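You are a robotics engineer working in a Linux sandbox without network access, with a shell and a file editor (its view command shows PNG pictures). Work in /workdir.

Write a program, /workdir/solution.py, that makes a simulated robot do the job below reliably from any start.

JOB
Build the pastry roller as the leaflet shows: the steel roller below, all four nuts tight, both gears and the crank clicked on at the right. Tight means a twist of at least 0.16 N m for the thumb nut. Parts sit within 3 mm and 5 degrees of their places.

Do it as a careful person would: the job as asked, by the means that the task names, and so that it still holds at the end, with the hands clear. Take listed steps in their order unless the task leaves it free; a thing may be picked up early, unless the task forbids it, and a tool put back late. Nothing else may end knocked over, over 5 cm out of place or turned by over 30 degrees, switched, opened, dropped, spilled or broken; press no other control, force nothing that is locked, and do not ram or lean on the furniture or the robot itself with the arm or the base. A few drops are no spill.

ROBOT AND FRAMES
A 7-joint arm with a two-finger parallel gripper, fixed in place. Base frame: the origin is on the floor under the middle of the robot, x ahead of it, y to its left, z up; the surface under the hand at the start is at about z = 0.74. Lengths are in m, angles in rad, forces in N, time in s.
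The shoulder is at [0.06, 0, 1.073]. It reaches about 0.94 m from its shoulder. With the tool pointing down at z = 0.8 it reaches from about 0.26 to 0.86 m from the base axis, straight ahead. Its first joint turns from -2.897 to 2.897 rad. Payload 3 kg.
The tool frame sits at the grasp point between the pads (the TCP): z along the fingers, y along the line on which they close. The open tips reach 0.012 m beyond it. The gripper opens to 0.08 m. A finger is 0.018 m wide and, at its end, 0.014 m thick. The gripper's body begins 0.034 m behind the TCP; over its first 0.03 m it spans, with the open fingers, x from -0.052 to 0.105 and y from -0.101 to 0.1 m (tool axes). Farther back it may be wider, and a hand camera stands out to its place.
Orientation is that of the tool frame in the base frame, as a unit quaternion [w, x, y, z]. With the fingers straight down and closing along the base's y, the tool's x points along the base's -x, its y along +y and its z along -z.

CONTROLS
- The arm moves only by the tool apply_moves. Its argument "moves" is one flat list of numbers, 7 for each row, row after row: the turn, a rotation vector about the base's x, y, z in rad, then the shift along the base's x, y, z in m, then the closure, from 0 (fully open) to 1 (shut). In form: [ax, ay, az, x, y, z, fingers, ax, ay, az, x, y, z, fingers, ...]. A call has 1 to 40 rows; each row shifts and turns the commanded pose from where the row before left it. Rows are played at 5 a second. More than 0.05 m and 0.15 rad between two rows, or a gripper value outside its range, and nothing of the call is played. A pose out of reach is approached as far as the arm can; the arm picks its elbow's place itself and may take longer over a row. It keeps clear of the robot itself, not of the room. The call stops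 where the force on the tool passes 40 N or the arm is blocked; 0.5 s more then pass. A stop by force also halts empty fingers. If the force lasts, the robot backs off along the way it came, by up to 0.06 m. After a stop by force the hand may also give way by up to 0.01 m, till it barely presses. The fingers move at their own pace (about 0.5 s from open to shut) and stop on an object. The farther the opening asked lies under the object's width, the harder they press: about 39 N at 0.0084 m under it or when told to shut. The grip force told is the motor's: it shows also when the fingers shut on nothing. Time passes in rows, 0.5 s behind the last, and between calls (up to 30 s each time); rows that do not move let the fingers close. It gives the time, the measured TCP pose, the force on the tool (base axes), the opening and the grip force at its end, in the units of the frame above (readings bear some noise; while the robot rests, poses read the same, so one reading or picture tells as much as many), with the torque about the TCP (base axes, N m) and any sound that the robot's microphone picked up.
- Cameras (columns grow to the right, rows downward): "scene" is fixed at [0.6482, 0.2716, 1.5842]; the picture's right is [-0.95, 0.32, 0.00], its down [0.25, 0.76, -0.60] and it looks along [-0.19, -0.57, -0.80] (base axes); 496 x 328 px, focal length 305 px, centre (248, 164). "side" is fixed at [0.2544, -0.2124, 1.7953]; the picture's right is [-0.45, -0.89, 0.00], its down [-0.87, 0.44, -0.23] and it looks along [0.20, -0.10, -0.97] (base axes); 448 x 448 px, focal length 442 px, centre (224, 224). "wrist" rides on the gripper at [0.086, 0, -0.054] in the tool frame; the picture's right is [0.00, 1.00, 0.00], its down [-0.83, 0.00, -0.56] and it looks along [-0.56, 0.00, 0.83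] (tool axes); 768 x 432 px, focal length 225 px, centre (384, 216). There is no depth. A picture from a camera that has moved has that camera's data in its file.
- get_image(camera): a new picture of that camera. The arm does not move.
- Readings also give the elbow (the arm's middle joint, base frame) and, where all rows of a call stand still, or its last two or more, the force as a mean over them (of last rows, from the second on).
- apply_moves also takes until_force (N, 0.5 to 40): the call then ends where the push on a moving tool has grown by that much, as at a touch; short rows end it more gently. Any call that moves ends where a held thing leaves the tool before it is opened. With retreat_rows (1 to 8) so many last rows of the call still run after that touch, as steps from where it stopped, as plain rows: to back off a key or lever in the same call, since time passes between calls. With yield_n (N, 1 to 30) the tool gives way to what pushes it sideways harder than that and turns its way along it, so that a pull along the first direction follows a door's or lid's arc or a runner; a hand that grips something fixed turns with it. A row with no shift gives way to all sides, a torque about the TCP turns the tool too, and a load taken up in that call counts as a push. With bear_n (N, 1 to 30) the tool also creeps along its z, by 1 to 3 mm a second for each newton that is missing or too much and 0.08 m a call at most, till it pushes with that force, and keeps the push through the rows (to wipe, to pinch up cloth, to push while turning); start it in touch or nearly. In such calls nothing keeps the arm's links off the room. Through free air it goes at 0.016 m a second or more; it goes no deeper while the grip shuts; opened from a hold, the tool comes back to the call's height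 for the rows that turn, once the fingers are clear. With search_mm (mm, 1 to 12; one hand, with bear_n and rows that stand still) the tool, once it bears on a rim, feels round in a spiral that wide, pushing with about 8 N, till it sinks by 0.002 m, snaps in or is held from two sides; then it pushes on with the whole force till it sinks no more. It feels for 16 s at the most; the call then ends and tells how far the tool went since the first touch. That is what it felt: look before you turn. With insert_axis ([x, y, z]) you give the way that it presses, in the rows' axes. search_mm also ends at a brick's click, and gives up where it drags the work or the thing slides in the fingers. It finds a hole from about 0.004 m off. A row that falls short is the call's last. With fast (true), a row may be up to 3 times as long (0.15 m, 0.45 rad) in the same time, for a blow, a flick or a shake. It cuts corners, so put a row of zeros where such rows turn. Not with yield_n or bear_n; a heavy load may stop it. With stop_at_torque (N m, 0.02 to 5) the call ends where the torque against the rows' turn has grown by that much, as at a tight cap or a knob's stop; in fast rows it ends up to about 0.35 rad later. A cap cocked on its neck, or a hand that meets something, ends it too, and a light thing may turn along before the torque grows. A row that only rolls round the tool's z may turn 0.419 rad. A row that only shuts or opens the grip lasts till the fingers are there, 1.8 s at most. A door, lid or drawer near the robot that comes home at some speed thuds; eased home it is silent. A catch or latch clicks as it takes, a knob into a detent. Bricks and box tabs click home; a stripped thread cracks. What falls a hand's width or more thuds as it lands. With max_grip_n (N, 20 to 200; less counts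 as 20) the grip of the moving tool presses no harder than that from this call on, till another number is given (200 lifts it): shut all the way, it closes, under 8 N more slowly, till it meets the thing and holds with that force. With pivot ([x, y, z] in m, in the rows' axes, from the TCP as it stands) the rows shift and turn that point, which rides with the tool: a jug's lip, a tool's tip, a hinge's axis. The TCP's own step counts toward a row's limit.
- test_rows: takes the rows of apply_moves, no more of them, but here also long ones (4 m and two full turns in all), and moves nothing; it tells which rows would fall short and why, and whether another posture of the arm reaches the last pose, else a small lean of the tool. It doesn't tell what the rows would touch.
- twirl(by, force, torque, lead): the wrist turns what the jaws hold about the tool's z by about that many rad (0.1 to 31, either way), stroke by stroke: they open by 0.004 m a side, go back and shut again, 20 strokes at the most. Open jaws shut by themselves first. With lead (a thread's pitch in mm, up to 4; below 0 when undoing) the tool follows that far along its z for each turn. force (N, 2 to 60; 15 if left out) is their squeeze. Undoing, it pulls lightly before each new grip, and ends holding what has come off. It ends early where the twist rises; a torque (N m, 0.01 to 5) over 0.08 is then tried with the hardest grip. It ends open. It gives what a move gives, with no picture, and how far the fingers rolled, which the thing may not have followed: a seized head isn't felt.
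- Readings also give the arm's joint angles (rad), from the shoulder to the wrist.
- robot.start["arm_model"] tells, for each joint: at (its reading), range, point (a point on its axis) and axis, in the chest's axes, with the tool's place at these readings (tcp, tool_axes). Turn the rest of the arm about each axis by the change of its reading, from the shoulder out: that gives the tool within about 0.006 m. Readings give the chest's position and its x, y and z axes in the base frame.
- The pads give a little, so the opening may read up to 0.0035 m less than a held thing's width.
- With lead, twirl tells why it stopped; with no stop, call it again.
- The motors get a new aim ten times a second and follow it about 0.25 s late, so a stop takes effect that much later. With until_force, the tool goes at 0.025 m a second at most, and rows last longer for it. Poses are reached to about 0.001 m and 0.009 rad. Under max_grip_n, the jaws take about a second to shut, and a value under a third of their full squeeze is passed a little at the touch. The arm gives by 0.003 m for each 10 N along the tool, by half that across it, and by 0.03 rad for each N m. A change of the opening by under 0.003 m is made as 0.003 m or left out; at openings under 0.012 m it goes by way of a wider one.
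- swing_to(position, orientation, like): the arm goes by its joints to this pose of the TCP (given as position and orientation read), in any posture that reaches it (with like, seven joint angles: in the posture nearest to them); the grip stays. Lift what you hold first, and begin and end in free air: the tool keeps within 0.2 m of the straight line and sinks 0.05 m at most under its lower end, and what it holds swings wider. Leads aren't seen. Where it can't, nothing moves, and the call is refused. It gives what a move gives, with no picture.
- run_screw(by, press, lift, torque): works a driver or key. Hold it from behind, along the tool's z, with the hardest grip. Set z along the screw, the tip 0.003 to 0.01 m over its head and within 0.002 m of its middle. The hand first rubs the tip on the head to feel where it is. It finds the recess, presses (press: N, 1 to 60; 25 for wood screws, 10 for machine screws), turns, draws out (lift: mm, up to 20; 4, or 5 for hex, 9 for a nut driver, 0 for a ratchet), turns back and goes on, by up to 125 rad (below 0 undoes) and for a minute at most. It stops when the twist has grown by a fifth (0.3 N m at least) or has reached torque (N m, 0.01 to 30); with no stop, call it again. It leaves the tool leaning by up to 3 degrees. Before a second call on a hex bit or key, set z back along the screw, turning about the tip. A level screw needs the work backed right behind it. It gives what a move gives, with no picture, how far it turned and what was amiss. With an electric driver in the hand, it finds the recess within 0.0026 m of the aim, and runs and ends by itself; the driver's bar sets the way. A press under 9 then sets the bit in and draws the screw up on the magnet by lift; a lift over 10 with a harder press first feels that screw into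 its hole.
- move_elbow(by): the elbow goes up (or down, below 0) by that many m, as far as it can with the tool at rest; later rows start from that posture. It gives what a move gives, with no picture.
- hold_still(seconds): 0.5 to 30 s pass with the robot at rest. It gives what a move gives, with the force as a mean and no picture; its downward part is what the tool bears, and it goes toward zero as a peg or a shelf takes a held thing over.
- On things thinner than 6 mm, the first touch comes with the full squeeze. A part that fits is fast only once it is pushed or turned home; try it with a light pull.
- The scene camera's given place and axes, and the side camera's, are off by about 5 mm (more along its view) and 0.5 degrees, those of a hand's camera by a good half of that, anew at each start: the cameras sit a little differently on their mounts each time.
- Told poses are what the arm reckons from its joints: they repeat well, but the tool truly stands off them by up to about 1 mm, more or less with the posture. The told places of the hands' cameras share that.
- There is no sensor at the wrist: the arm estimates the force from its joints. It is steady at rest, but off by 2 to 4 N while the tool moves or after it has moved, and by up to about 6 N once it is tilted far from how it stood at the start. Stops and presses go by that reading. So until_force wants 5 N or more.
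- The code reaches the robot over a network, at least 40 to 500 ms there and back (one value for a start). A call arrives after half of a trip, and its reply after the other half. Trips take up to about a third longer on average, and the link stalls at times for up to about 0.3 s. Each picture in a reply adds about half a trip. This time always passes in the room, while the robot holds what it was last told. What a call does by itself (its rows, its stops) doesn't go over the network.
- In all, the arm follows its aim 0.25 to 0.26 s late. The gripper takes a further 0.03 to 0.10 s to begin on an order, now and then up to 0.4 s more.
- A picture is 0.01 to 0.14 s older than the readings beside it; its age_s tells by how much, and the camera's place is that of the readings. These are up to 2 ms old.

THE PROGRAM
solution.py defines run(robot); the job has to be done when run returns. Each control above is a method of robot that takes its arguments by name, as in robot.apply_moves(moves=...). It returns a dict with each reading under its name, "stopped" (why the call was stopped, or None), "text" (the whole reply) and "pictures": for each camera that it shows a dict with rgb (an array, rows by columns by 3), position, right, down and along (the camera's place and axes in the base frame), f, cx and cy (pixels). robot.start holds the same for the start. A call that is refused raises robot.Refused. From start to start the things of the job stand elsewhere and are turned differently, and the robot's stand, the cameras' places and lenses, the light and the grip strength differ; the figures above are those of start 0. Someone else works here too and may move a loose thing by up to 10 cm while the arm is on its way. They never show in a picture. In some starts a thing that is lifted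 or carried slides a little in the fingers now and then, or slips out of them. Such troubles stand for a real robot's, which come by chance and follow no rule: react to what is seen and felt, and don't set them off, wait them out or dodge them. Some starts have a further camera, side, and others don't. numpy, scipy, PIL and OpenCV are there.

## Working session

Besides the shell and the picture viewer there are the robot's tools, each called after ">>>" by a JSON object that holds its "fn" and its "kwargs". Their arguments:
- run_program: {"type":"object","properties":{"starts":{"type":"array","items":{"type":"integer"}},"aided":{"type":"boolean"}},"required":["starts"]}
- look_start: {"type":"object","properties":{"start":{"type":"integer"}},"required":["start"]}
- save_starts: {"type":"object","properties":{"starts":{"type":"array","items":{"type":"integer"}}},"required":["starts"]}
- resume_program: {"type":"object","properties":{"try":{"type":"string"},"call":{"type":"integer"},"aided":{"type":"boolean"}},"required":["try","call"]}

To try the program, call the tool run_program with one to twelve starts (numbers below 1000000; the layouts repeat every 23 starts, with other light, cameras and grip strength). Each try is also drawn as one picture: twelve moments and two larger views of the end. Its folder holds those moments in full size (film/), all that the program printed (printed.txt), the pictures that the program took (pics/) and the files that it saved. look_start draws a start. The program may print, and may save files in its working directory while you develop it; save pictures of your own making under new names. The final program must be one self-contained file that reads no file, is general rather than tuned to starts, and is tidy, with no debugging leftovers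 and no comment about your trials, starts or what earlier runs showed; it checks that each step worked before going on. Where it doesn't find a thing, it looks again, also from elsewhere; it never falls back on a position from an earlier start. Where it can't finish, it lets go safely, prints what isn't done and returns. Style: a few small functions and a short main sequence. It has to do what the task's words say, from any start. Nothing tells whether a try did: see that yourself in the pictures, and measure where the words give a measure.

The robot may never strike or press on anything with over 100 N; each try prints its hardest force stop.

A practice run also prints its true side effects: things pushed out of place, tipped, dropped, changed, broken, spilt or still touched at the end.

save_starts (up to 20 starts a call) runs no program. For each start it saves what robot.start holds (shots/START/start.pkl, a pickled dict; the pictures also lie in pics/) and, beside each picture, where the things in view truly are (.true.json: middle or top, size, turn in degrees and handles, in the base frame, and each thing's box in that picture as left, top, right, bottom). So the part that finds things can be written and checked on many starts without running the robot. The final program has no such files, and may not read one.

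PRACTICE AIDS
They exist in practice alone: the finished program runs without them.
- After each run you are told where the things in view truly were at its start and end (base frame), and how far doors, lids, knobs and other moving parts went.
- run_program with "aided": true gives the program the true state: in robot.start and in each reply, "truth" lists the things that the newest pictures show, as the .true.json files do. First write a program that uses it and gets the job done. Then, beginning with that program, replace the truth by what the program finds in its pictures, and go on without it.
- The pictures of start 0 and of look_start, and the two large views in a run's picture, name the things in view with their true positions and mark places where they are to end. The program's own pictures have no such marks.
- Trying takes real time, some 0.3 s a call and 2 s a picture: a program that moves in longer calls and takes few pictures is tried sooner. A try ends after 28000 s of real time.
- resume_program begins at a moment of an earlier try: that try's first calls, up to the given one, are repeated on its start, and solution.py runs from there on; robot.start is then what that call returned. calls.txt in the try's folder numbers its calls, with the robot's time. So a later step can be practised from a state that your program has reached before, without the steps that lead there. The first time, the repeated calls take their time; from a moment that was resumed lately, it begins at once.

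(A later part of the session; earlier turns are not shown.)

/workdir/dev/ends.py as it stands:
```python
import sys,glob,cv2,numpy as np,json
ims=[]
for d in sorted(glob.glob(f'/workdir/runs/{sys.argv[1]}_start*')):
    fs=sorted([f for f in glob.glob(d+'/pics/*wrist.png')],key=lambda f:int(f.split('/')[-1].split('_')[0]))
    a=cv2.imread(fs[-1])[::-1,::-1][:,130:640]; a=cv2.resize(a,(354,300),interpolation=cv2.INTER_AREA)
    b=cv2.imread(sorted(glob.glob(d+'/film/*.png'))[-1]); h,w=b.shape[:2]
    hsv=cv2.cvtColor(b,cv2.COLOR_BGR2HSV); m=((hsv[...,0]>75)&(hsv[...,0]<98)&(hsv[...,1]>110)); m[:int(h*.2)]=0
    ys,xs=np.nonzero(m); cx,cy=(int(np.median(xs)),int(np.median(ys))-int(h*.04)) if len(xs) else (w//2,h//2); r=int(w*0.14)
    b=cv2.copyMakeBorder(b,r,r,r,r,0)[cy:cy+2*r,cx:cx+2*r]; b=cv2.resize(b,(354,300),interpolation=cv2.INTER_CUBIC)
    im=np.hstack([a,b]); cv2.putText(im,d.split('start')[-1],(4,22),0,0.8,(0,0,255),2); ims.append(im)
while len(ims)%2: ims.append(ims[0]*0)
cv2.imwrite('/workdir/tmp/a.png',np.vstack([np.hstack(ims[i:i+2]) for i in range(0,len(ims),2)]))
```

>>> {"fn": "run_program", "kwargs": {"starts": [1001,1002,1003,1004,1005,1006,1007,1008,1009,1010]}}

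```text
start 1001: the program ran to its end; ended at 1785 s after 799 calls; force stops 0; side effects: none; picture: runs/049_start1001/film.png
truly, at the start (base frame, m): roller base middle [0.384, 0.384, 0.826], turned 134.0 degrees; bottom bearing middle [0.122, 0.314, 0.751], turned -143.0 degrees; bottom bearing middle [0.449, 0.493, 0.751], turned -120.0 degrees; double bearing middle [0.247, 0.47, 0.761], turned -36.0 degrees; double bearing middle [0.39, 0.575, 0.761], turned 6.0 degrees; bearing cover middle [0.149, 0.553, 0.752], turned -51.0 degrees; bearing cover middle [0.249, 0.6, 0.752], turned -13.0 degrees; steel roller middle [0.279, 0.213, 0.768], turned -138.0 degrees; wooden roller middle [0.324, 0.27, 0.768], turned -138.0 degrees; feed table middle [0.252, 0.775, 0.792], turned 97.0 degrees; cross bar middle [0.063, 0.436, 0.756], turned -46.0 degrees; cross bar middle [0.1, 0.472, 0.756], turned -46.0 degrees; yellow gear middle [0.621, 0.071, 0.768], turned -152.0 degrees; blue gear middle [0.646, 0.026, 0.768], turned -152.0 degrees; thumb nut middle [0.477, 0.057, 0.748], turned 51.0 degrees; thumb nut middle [0.436, 0.09, 0.748], turned 39.0 degrees
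truly, at the end (base frame, m): roller base middle [0.383, 0.384, 0.826], turned 134.0 degrees; bottom bearing middle [0.441, 0.32, 0.813], turned 134.0 degrees; bottom bearing middle [0.322, 0.442, 0.813], turned 134.0 degrees; double bearing middle [0.441, 0.32, 0.845], turned 134.0 degrees; double bearing middle [0.322, 0.442, 0.845], turned 134.0 degrees; bearing cover middle [0.322, 0.442, 0.877], turned -46.0 degrees; bearing cover middle [0.441, 0.32, 0.877], turned -46.0 degrees; steel roller middle [0.368, 0.395, 0.824], turned 44.0 degrees; wooden roller middle [0.376, 0.387, 0.865], turned -136.0 degrees; feed table middle [0.42, 0.418, 0.806], turned 134.0 degrees; cross bar middle [0.403, 0.402, 0.893], turned -46.0 degrees; cross bar middle [0.36, 0.36, 0.893], turned -46.0 degrees; yellow gear middle [0.309, 0.455, 0.824], turned 44.0 degrees; blue gear middle [0.309, 0.455, 0.865], turned 44.0 degrees; thumb nut middle [0.419, 0.299, 0.906], turned 95.0 degrees; thumb nut middle [0.301, 0.422, 0.907], turned 119.0 degrees
double bearing: the double bearing slipped out
double bearing: the double bearing does not sit well in the hand
double bearing: the double bearing is not as it was
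bearing cover: the bearing cover is not as it was
The pastry roller is built.

start 1002: the program ran to its end; ended at 1534 s after 690 calls; force stops 0; side effects: none; picture: runs/049_start1002/film.png
truly, at the start (base frame, m): roller base middle [0.475, 0.305, 0.826], turned -45.0 degrees; bottom bearing middle [0.637, 0.257, 0.751], turned 139.0 degrees; bottom bearing middle [0.11, 0.59, 0.751], turned 117.0 degrees; double bearing middle [0.344, 0.547, 0.761], turned 68.0 degrees; double bearing middle [0.402, 0.443, 0.761], turned -33.0 degrees; bearing cover middle [0.25, 0.413, 0.752], turned -47.0 degrees; bearing cover middle [0.3, 0.357, 0.752], turned -20.0 degrees; steel roller middle [0.373, 0.137, 0.768], turned -133.0 degrees; wooden roller middle [0.414, 0.197, 0.768], turned -133.0 degrees; feed table middle [0.28, 0.632, 0.802], turned -151.0 degrees; cross bar middle [0.145, 0.317, 0.756], turned -45.0 degrees; cross bar middle [0.182, 0.354, 0.756], turned -45.0 degrees; yellow gear middle [0.607, -0.017, 0.768], turned -170.0 degrees; blue gear middle [0.616, -0.068, 0.768], turned -170.0 degrees; thumb nut middle [0.554, 0.069, 0.748], turned 62.0 degrees; thumb nut middle [0.471, 0.023, 0.748], turned 153.0 degrees
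truly, at the end (base frame, m): roller base middle [0.475, 0.305, 0.826], turned -45.0 degrees; bottom bearing middle [0.537, 0.247, 0.813], turned 135.0 degrees; bottom bearing middle [0.417, 0.369, 0.813], turned 135.0 degrees; double bearing middle [0.417, 0.368, 0.845], turned -45.0 degrees; double bearing middle [0.536, 0.247, 0.845], turned -45.0 degrees; bearing cover middle [0.417, 0.368, 0.877], turned -45.0 degrees; bearing cover middle [0.537, 0.247, 0.877], turned 135.0 degrees; steel roller middle [0.491, 0.294, 0.824], turned -135.0 degrees; wooden roller middle [0.482, 0.302, 0.865], turned -135.0 degrees; feed table middle [0.44, 0.27, 0.806], turned -45.0 degrees; cross bar middle [0.456, 0.287, 0.893], turned 135.0 degrees; cross bar middle [0.498, 0.329, 0.893], turned -45.0 degrees; yellow gear middle [0.549, 0.234, 0.824], turned -135.0 degrees; blue gear middle [0.549, 0.234, 0.865], turned -135.0 degrees; thumb nut middle [0.438, 0.389, 0.907], turned 141.0 degrees; thumb nut middle [0.515, 0.226, 0.906], turned -124.0 degrees
The pastry roller is built.

start 1003: the program ran to its end; ended at 1869 s after 758 calls; force stops 0; side effects: none; picture: runs/049_start1003/film.png
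truly, at the start (base frame, m): roller base middle [0.404, 0.447, 0.826], turned -45.0 degrees; bottom bearing middle [0.195, 0.545, 0.751], turned -176.0 degrees; bottom bearing middle [0.58, 0.446, 0.751], turned -98.0 degrees; double bearing middle [0.478, 0.551, 0.761], turned 13.0 degrees; double bearing middle [0.072, 0.667, 0.761], turned 52.0 degrees; bearing cover middle [0.276, 0.605, 0.752], turned -18.0 degrees; bearing cover middle [0.319, 0.694, 0.752], turned -175.0 degrees; steel roller middle [0.252, 0.315, 0.768], turned -139.0 degrees; wooden roller middle [0.298, 0.372, 0.768], turned -139.0 degrees; feed table middle [0.275, 0.779, 0.766], turned -81.0 degrees; cross bar middle [0.065, 0.496, 0.756], turned -37.0 degrees; cross bar middle [0.097, 0.537, 0.756], turned -37.0 degrees; yellow gear middle [0.625, 0.108, 0.768], turned -118.0 degrees; blue gear middle [0.671, 0.084, 0.768], turned -118.0 degrees; thumb nut middle [0.375, 0.175, 0.748], turned -147.0 degrees; thumb nut middle [0.448, 0.183, 0.748], turned 42.0 degrees
truly, at the end (base frame, m): roller base middle [0.404, 0.447, 0.826], turned -45.0 degrees; bottom bearing middle [0.346, 0.51, 0.813], turned 135.0 degrees; bottom bearing middle [0.466, 0.389, 0.813], turned -45.0 degrees; double bearing middle [0.466, 0.389, 0.845], turned -45.0 degrees; double bearing middle [0.346, 0.51, 0.845], turned -45.0 degrees; bearing cover middle [0.466, 0.388, 0.877], turned -45.0 degrees; bearing cover middle [0.346, 0.51, 0.877], turned 135.0 degrees; steel roller middle [0.42, 0.435, 0.824], turned -135.0 degrees; wooden roller middle [0.411, 0.444, 0.865], turned -135.0 degrees; feed table middle [0.37, 0.412, 0.806], turned -45.0 degrees; cross bar middle [0.386, 0.428, 0.893],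 turned -45.0 degrees; cross bar middle [0.428, 0.47, 0.893], turned -45.0 degrees; yellow gear middle [0.479, 0.375, 0.824], turned -135.0 degrees; blue gear middle [0.479, 0.375, 0.865], turned -135.0 degrees; thumb nut middle [0.488, 0.41, 0.907], turned -80.0 degrees; thumb nut middle [0.445, 0.368, 0.906], turned 118.0 degrees
bottom bearing: the bottom bearing is not as it was
The pastry roller is built.

start 1004: the program ran to its end; ended at 1751 s after 686 calls; force stops 0; side effects: none; picture: runs/049_start1004/film.png
truly, at the start (base frame, m): roller base middle [0.411, 0.642, 0.826], turned -1.0 degrees; bottom bearing middle [0.019, 0.803, 0.751], turned -82.0 degrees; bottom bearing middle [0.319, 0.535, 0.751], turned -101.0 degrees; double bearing middle [0.215, 0.6, 0.761], turned -66.0 degrees; double bearing middle [0.262, 0.693, 0.761], turned 2.0 degrees; bearing cover middle [-0.073, 0.512, 0.752], turned 62.0 degrees; bearing cover middle [0.11, 0.674, 0.752], turned 39.0 degrees; steel roller middle [0.37, 0.389, 0.768], turned -91.0 degrees; wooden roller middle [0.359, 0.461, 0.768], turned -91.0 degrees; feed table middle [-0.027, 0.656, 0.792], turned -5.0 degrees; cross bar middle [0.106, 0.442, 0.756], turned 30.0 degrees; cross bar middle [0.079, 0.487, 0.756], turned 30.0 degrees; yellow gear middle [0.648, 0.435, 0.768], turned -88.0 degrees; blue gear middle [0.7, 0.437, 0.768], turned -88.0 degrees; thumb nut middle [0.555, 0.395, 0.748], turned -153.0 degrees; thumb nut middle [0.553, 0.46, 0.748], turned -69.0 degrees
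truly, at the end (base frame, m): roller base middle [0.411, 0.641, 0.826], turned -1.0 degrees; bottom bearing middle [0.325, 0.646, 0.813], turned -1.0 degrees; bottom bearing middle [0.496, 0.642, 0.813], turned 179.0 degrees; double bearing middle [0.325, 0.646, 0.845], turned -1.0 degrees; double bearing middle [0.496, 0.642, 0.845], turned -1.0 degrees; bearing cover middle [0.496, 0.642, 0.877], turned -1.0 degrees; bearing cover middle [0.325, 0.646, 0.877], turned -1.0 degrees; steel roller middle [0.431, 0.644, 0.824], turned -91.0 degrees; wooden roller middle [0.418, 0.644, 0.865], turned -91.0 degrees; feed table middle [0.41, 0.591, 0.806], turned -1.0 degrees; cross bar middle [0.411, 0.614, 0.893], turned -1.0 degrees; cross bar middle [0.411, 0.674, 0.893], turned -1.0 degrees; yellow gear middle [0.514, 0.642, 0.824], turned -91.0 degrees; blue gear middle [0.514, 0.642, 0.865], turned 89.0 degrees; thumb nut middle [0.496, 0.613, 0.906], turned -55.0 degrees; thumb nut middle [0.327, 0.676, 0.907], turned 8.0 degrees
The pastry roller is built.

start 1005: the program ran to its end; ended at 1496 s after 677 calls; force stops 0; side effects: none; picture: runs/049_start1005/film.png
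truly, at the start (base frame, m): roller base middle [0.461, 0.454, 0.826], turned -49.0 degrees; bottom bearing middle [0.278, 0.43, 0.751], turned 132.0 degrees; bottom bearing middle [0.599, 0.495, 0.751], turned 64.0 degrees; double bearing middle [0.305, 0.567, 0.761], turned -47.0 degrees; double bearing middle [0.143, 0.76, 0.761], turned 130.0 degrees; bearing cover middle [0.419, 0.694, 0.752], turned -25.0 degrees; bearing cover middle [0.393, 0.784, 0.752], turned 125.0 degrees; steel roller middle [0.352, 0.281, 0.768], turned -136.0 degrees; wooden roller middle [0.395, 0.34, 0.768], turned -136.0 degrees; feed table middle [0.203, 0.622, 0.802], turned -28.0 degrees; cross bar middle [0.117, 0.503, 0.756], turned -51.0 degrees; cross bar middle [0.157, 0.536, 0.756], turned -51.0 degrees; yellow gear middle [0.649, 0.154, 0.768], turned -149.0 degrees; blue gear middle [0.676, 0.11, 0.768], turned -149.0 degrees; thumb nut middle [0.447, 0.163, 0.748], turned 143.0 degrees; thumb nut middle [0.55, 0.174, 0.748], turned 126.0 degrees
truly, at the end (base frame, m): roller base middle [0.461, 0.454, 0.826], turned -50.0 degrees; bottom bearing middle [0.407, 0.521, 0.813], turned 130.0 degrees; bottom bearing middle [0.518, 0.391, 0.813], turned 130.0 degrees; double bearing middle [0.518, 0.391, 0.845], turned 130.0 degrees; double bearing middle [0.407, 0.521, 0.845], turned 130.0 degrees; bearing cover middle [0.407, 0.521, 0.877], turned -50.0 degrees; bearing cover middle [0.518, 0.391, 0.877], turned -50.0 degrees; steel roller middle [0.475, 0.441, 0.824], turned -140.0 degrees; wooden roller middle [0.468, 0.449, 0.865], turned -139.0 degrees; feed table middle [0.423, 0.421, 0.806], turned -49.0 degrees; cross bar middle [0.44, 0.436, 0.893], turned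 -50.0 degrees; cross bar middle [0.485, 0.475, 0.893], turned -50.0 degrees; yellow gear middle [0.53, 0.377, 0.824], turned -140.0 degrees; blue gear middle [0.53, 0.376, 0.865], turned -140.0 degrees; thumb nut middle [0.541, 0.411, 0.907], turned -154.0 degrees; thumb nut middle [0.431, 0.54, 0.907], turned -154.0 degrees
The pastry roller is built.

start 1006: the program ran to its end; ended at 1499 s after 652 calls; force stops 0; side effects: none; picture: runs/049_start1006/film.png
truly, at the start (base frame, m): roller base middle [0.665, -0.069, 0.826], turned -81.0 degrees; bottom bearing middle [0.626, 0.233, 0.751], turned -113.0 degrees; bottom bearing middle [0.553, 0.104, 0.751], turned -93.0 degrees; double bearing middle [0.683, 0.121, 0.761], turned 109.0 degrees; double bearing middle [0.788, 0.411, 0.761], turned 172.0 degrees; bearing cover middle [0.515, 0.391, 0.752], turned 111.0 degrees; bearing cover middle [0.748, 0.273, 0.752], turned 5.0 degrees; steel roller middle [0.447, -0.048, 0.768], turned 176.0 degrees; wooden roller middle [0.52, -0.041, 0.768], turned 176.0 degrees; feed table middle [0.639, 0.367, 0.802], turned -97.0 degrees; cross bar middle [0.453, 0.24, 0.756], turned -98.0 degrees; cross bar middle [0.504, 0.233, 0.756], turned -98.0 degrees; yellow gear middle [0.555, -0.404, 0.768], turned -155.0 degrees; blue gear middle [0.578, -0.451, 0.768], turned -155.0 degrees; thumb nut middle [0.498, -0.292, 0.748], turned 57.0 degrees; thumb nut middle [0.453, -0.203, 0.748], turned -177.0 degrees
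truly, at the end (base frame, m): roller base middle [0.664, -0.069, 0.826], turned -81.0 degrees; bottom bearing middle [0.68, -0.152, 0.813], turned -81.0 degrees; bottom bearing middle [0.655, 0.016, 0.813], turned -81.0 degrees; double bearing middle [0.655, 0.016, 0.845], turned 99.0 degrees; double bearing middle [0.68, -0.152, 0.845], turned -81.0 degrees; bearing cover middle [0.679, -0.152, 0.877], turned 98.0 degrees; bearing cover middle [0.654, 0.016, 0.877], turned -81.0 degrees; steel roller middle [0.67, -0.088, 0.824], turned -172.0 degrees; wooden roller middle [0.668, -0.076, 0.865], turned -172.0 degrees; feed table middle [0.615, -0.077, 0.806], turned -81.0 degrees; cross bar middle [0.638, -0.072, 0.893], turned -81.0 degrees; cross bar middle [0.697, -0.064, 0.893], turned -81.0 degrees; yellow gear middle [0.683, -0.171, 0.824], turned -172.0 degrees; blue gear middle [0.682, -0.171, 0.865], turned -172.0 degrees; thumb nut middle [0.684, 0.02, 0.907], turned 146.0 degrees; thumb nut middle [0.71, -0.148, 0.907], turned -92.0 degrees
The pastry roller is built.

start 1007: the program ran to its end; ended at 1603 s after 726 calls; force stops 0; side effects: none; picture: runs/049_start1007/film.png
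truly, at the start (base frame, m): roller base middle [0.404, 0.484, 0.826], turned 136.0 degrees; bottom bearing middle [0.217, 0.544, 0.751], turned -47.0 degrees; bottom bearing middle [0.317, 0.611, 0.751], turned -31.0 degrees; double bearing middle [0.212, 0.451, 0.761], turned 154.0 degrees; double bearing middle [0.277, 0.654, 0.761], turned -41.0 degrees; bearing cover middle [0.163, 0.579, 0.752], turned -45.0 degrees; bearing cover middle [0.262, 0.717, 0.752], turned -19.0 degrees; steel roller middle [0.277, 0.289, 0.768], turned -137.0 degrees; wooden roller middle [0.321, 0.347, 0.768], turned -136.0 degrees; feed table middle [0.248, 0.833, 0.792], turned -160.0 degrees; cross bar middle [0.042, 0.516, 0.756], turned -49.0 degrees; cross bar middle [0.081, 0.551, 0.756], turned -49.0 degrees; yellow gear middle [0.606, 0.139, 0.768], turned -105.0 degrees; blue gear middle [0.656, 0.126, 0.768], turned -105.0 degrees; thumb nut middle [0.505, 0.175, 0.748], turned 119.0 degrees; thumb nut middle [0.411, 0.174, 0.748], turned -122.0 degrees
truly, at the end (base frame, m): roller base middle [0.403, 0.484, 0.826], turned 136.0 degrees; bottom bearing middle [0.339, 0.54, 0.813], turned -43.0 degrees; bottom bearing middle [0.464, 0.423, 0.813], turned -44.0 degrees; double bearing middle [0.463, 0.423, 0.845], turned 136.0 degrees; double bearing middle [0.339, 0.54, 0.845], turned -43.0 degrees; bearing cover middle [0.339, 0.54, 0.877], turned 137.0 degrees; bearing cover middle [0.463, 0.423, 0.877], turned -44.0 degrees; steel roller middle [0.387, 0.495, 0.824], turned 47.0 degrees; wooden roller middle [0.396, 0.486, 0.865], turned 47.0 degrees; feed table middle [0.438, 0.52, 0.806], turned 137.0 degrees; cross bar middle [0.422, 0.503, 0.893],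 turned -43.0 degrees; cross bar middle [0.381, 0.459, 0.893], turned -43.0 degrees; yellow gear middle [0.326, 0.553, 0.824], turned 47.0 degrees; blue gear middle [0.326, 0.552, 0.865], turned 47.0 degrees; thumb nut middle [0.442, 0.401, 0.907], turned -143.0 degrees; thumb nut middle [0.319, 0.519, 0.907], turned -60.0 degrees
bottom bearing: the bottom bearing slipped out
feed table: the feed table is not as it was
bearing cover: the bearing cover is not as it was
The pastry roller is built.

start 1008: the program ran to its end; ended at 1648 s after 751 calls; force stops 0; side effects: none; picture: runs/049_start1008/film.png
truly, at the start (base frame, m): roller base middle [0.313, 0.473, 0.826], turned -50.0 degrees; bottom bearing middle [0.174, 0.551, 0.751], turned -45.0 degrees; bottom bearing middle [0.257, 0.617, 0.751], turned 136.0 degrees; double bearing middle [0.296, 0.81, 0.761], turned -92.0 degrees; double bearing middle [0.173, 0.615, 0.761], turned -37.0 degrees; bearing cover middle [0.08, 0.605, 0.752], turned 109.0 degrees; bearing cover middle [0.413, 0.549, 0.752], turned 26.0 degrees; steel roller middle [0.193, 0.318, 0.768], turned -133.0 degrees; wooden roller middle [0.234, 0.379, 0.768], turned -133.0 degrees; feed table middle [0.12, 0.831, 0.792], turned -50.0 degrees; cross bar middle [-0.015, 0.517, 0.756], turned -42.0 degrees; cross bar middle [0.02, 0.555, 0.756], turned -42.0 degrees; yellow gear middle [0.461, 0.099, 0.768], turned -133.0 degrees; blue gear middle [0.499, 0.063, 0.768], turned -133.0 degrees; thumb nut middle [0.359, 0.205, 0.748], turned 152.0 degrees; thumb nut middle [0.381, 0.14, 0.748], turned 120.0 degrees
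truly, at the end (base frame, m): roller base middle [0.313, 0.473, 0.826], turned -50.0 degrees; bottom bearing middle [0.37, 0.41, 0.813], turned 130.0 degrees; bottom bearing middle [0.26, 0.54, 0.813], turned 130.0 degrees; double bearing middle [0.369, 0.41, 0.845], turned 130.0 degrees; double bearing middle [0.26, 0.54, 0.845], turned -50.0 degrees; bearing cover middle [0.26, 0.54, 0.877], turned -50.0 degrees; bearing cover middle [0.37, 0.41, 0.877], turned 130.0 degrees; steel roller middle [0.327, 0.46, 0.824], turned -140.0 degrees; wooden roller middle [0.32, 0.469, 0.865], turned -140.0 degrees; feed table middle [0.275, 0.441, 0.806], turned -50.0 degrees; cross bar middle [0.292, 0.456, 0.893], turned -50.0 degrees; cross bar middle [0.338, 0.494, 0.893], turned -50.0 degrees; yellow gear middle [0.381, 0.396, 0.824], turned -140.0 degrees; blue gear middle [0.381, 0.396, 0.865], turned -140.0 degrees; thumb nut middle [0.347, 0.39, 0.906], turned -157.0 degrees; thumb nut middle [0.393, 0.429, 0.906], turned 154.0 degrees
double bearing: the double bearing slipped out
bearing cover: the bearing cover is not as it was
The pastry roller is built.

start 1009: the program ran to its end; ended at 1373 s after 621 calls; force stops 0; side effects: none; picture: runs/049_start1009/film.png
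truly, at the start (base frame, m): roller base middle [0.429, 0.4, 0.826], turned -40.0 degrees; bottom bearing middle [0.164, 0.515, 0.751], turned -69.0 degrees; bottom bearing middle [0.266, 0.48, 0.751], turned -38.0 degrees; double bearing middle [0.325, 0.562, 0.761], turned 134.0 degrees; double bearing middle [0.249, 0.744, 0.761], turned 142.0 degrees; bearing cover middle [0.34, 0.658, 0.752], turned -44.0 degrees; bearing cover middle [0.241, 0.626, 0.752], turned -25.0 degrees; steel roller middle [0.268, 0.247, 0.768], turned -133.0 degrees; wooden roller middle [0.309, 0.307, 0.768], turned -133.0 degrees; feed table middle [0.074, 0.605, 0.792], turned -42.0 degrees; cross bar middle [0.073, 0.399, 0.756], turned -51.0 degrees; cross bar middle [0.114, 0.432, 0.756], turned -51.0 degrees; yellow gear middle [0.543, 0.002, 0.768], turned -160.0 degrees; blue gear middle [0.56, -0.047, 0.768], turned -160.0 degrees; thumb nut middle [0.517, 0.125, 0.748], turned 125.0 degrees; thumb nut middle [0.425, 0.086, 0.748], turned 159.0 degrees
truly, at the end (base frame, m): roller base middle [0.429, 0.399, 0.826], turned -40.0 degrees; bottom bearing middle [0.365, 0.456, 0.813], turned -40.0 degrees; bottom bearing middle [0.495, 0.347, 0.813], turned 140.0 degrees; double bearing middle [0.496, 0.347, 0.845], turned 140.0 degrees; double bearing middle [0.365, 0.456, 0.845], turned 140.0 degrees; bearing cover middle [0.496, 0.347, 0.877], turned -40.0 degrees; bearing cover middle [0.365, 0.456, 0.877], turned -40.0 degrees; steel roller middle [0.445, 0.389, 0.824], turned -130.0 degrees; wooden roller middle [0.436, 0.397, 0.865], turned -130.0 degrees; feed table middle [0.397, 0.361, 0.806], turned -40.0 degrees; cross bar middle [0.411, 0.379, 0.893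], turned -40.0 degrees; cross bar middle [0.449, 0.425, 0.893], turned -40.0 degrees; yellow gear middle [0.51, 0.335, 0.824], turned -130.0 degrees; blue gear middle [0.51, 0.335, 0.865], turned -130.0 degrees; thumb nut middle [0.346, 0.433, 0.907], turned -171.0 degrees; thumb nut middle [0.515, 0.37, 0.907], turned -116.0 degrees
The pastry roller is built.

start 1010: the program ran to its end; ended at 1469 s after 681 calls; force stops 0; side effects: none; picture: runs/049_start1010/film.png
truly, at the start (base frame, m): roller base middle [0.521, 0.451, 0.826], turned -57.0 degrees; bottom bearing middle [0.067, 0.735, 0.751], turned -151.0 degrees; bottom bearing middle [0.307, 0.57, 0.751], turned -141.0 degrees; double bearing middle [0.457, 0.624, 0.761], turned -22.0 degrees; double bearing middle [0.344, 0.744, 0.761], turned 135.0 degrees; bearing cover middle [0.346, 0.672, 0.752], turned 159.0 degrees; bearing cover middle [0.166, 0.67, 0.752], turned -168.0 degrees; steel roller middle [0.262, 0.373, 0.768], turned -137.0 degrees; wooden roller middle [0.306, 0.431, 0.768], turned -137.0 degrees; feed table middle [0.301, 0.847, 0.792], turned -44.0 degrees; cross bar middle [0.045, 0.581, 0.756], turned -53.0 degrees; cross bar middle [0.086, 0.612, 0.756], turned -53.0 degrees; yellow gear middle [0.595, 0.212, 0.768], turned -116.0 degrees; blue gear middle [0.642, 0.19, 0.768], turned -116.0 degrees; thumb nut middle [0.398, 0.329, 0.748], turned 136.0 degrees; thumb nut middle [0.542, 0.132, 0.748], turned -126.0 degrees
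truly, at the end (base frame, m): roller base middle [0.52, 0.45, 0.826], turned -57.0 degrees; bottom bearing middle [0.476, 0.524, 0.813], turned 123.0 degrees; bottom bearing middle [0.57, 0.382, 0.813], turned 123.0 degrees; double bearing middle [0.476, 0.524, 0.845], turned -57.0 degrees; double bearing middle [0.569, 0.381, 0.845], turned 124.0 degrees; bearing cover middle [0.569, 0.381, 0.877], turned 123.0 degrees; bearing cover middle [0.476, 0.523, 0.877], turned 123.0 degrees; steel roller middle [0.534, 0.436, 0.824], turned -147.0 degrees; wooden roller middle [0.527, 0.446, 0.865], turned -147.0 degrees; feed table middle [0.479, 0.424, 0.806], turned -57.0 degrees; cross bar middle [0.497, 0.436, 0.893], turned -57.0 degrees; cross bar middle [0.547, 0.469, 0.893], turned -57.0 degrees; yellow gear middle [0.58, 0.366, 0.824], turned -147.0 degrees; blue gear middle [0.58, 0.366, 0.865], turned -147.0 degrees; thumb nut middle [0.544, 0.364, 0.907], turned -167.0 degrees; thumb nut middle [0.451, 0.507, 0.907], turned -67.0 degrees
The pastry roller is built.
```

```bash
cd /workdir; cmp solution.py tmp/final_v2.py && echo same; OMP_NUM_THREADS=1 python3 dev/ends.py 049; ls runs/049_start1001; head -5 runs/049_start1001/calls.txt | cut -c1-300; grep -i "twirl" runs/049_start1001/calls.txt | head -8 | cut -c1-400
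```

```text
same
calls.txt
film
film.png
pics
printed.txt
solution.py
1 1.0 s apply_moves
2 2.9 s apply_moves
3 5.1 s swing_to
4 5.9 s apply_moves
5 6.1 s get_image
541 923.9 s twirl
543 978.5 s twirl
545 1020.3 s twirl
589 1125.4 s twirl
591 1180.3 s twirl
593 1221.0 s twirl
637 1327.3 s twirl
639 1382.4 s twirl
```

View /workdir/tmp/a.png

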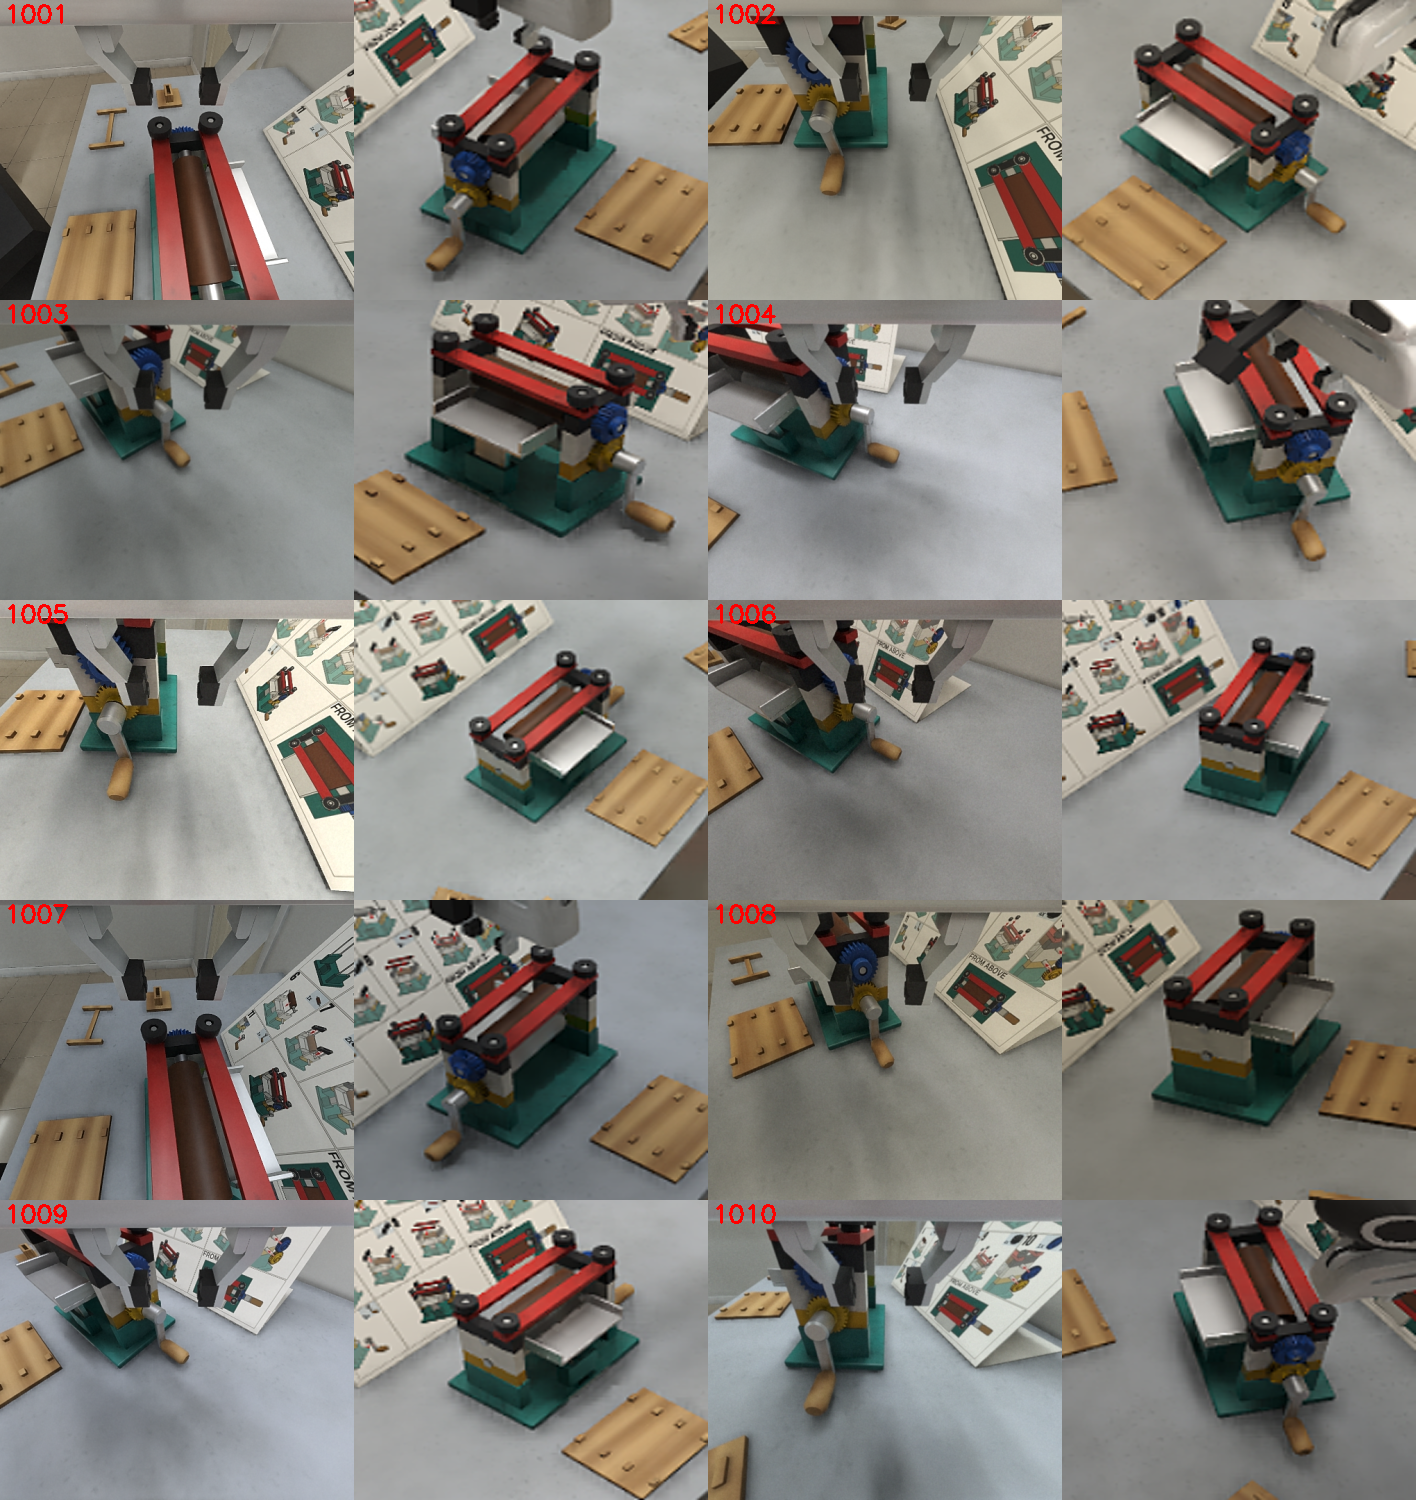

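```bash
cd /workdir; cat dev/ends.py; cat > tmp/t135.py <<'E'
import sys,glob,cv2,numpy as np
rows=[]
for d in sys.argv[1:]:
    L=[l.split() for l in open(f'runs/{d}/calls.txt') if l[:1].isdigit()]
    names=[l[3] for l in L]
    fs=sorted([f for f in glob.glob(f'runs/{d}/pics/*wrist.png') if not f.split('/')[-1].startswith('000')],key=lambda f:int(f.split('/')[-1].split('_')[0]))
    gi=[i for i,n in enumerate(names) if n=='get_image']
    tw=[i for i,n in enumerate(names) if n=='twirl']
    last=[i for k,i in enumerate(tw) if k+1==len(tw) or tw[k+1]-i>4]
    ims=[]
    for i in last[-4:]:
        k=next(k for k,g in enumerate(gi) if g>i)+len(fs)-len(gi)
        im=cv2.imread(fs[k])[60:360,234:534].copy(); cv2.putText(im,d[-4:],(2,20),0,0.7,(0,0,255),2); ims.append(im)
    rows.append(np.hstack(ims)); print(d,len(tw),len(last),len(fs),len(gi))
cv2.imwrite('tmp/a.png',np.vstack(rows))
E
python3 tmp/t135.py 049_start1004 049_start1010
```

```text
import sys,glob,cv2,numpy as np,json
ims=[]
for d in sorted(glob.glob(f'/workdir/runs/{sys.argv[1]}_start*')):
    fs=sorted([f for f in glob.glob(d+'/pics/*wrist.png')],key=lambda f:int(f.split('/')[-1].split('_')[0]))
    a=cv2.imread(fs[-1])[::-1,::-1][:,130:640]; a=cv2.resize(a,(354,300),interpolation=cv2.INTER_AREA)
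    b=cv2.imread(sorted(glob.glob(d+'/film/*.png'))[-1]); h,w=b.shape[:2]
    hsv=cv2.cvtColor(b,cv2.COLOR_BGR2HSV); m=((hsv[...,0]>75)&(hsv[...,0]<98)&(hsv[...,1]>110)); m[:int(h*.2)]=0
    ys,xs=np.nonzero(m); cx,cy=(int(np.median(xs)),int(np.median(ys))-int(h*.04)) if len(xs) else (w//2,h//2); r=int(w*0.14)
    b=cv2.copyMakeBorder(b,r,r,r,r,0)[cy:cy+2*r,cx:cx+2*r]; b=cv2.resize(b,(354,300),interpolation=cv2.INTER_CUBIC)
    im=np.hstack([a,b]); cv2.putText(im,d.split('start')[-1],(4,22),0,0.8,(0,0,255),2); ims.append(im)
while len(ims)%2: ims.append(ims[0]*0)
cv2.imwrite('/workdir/tmp/a.png',np.vstack([np.hstack(ims[i:i+2]) for i in range(0,len(ims),2)]))
049_start1004 12 4 181 181
049_start1010 12 4 184 184
```

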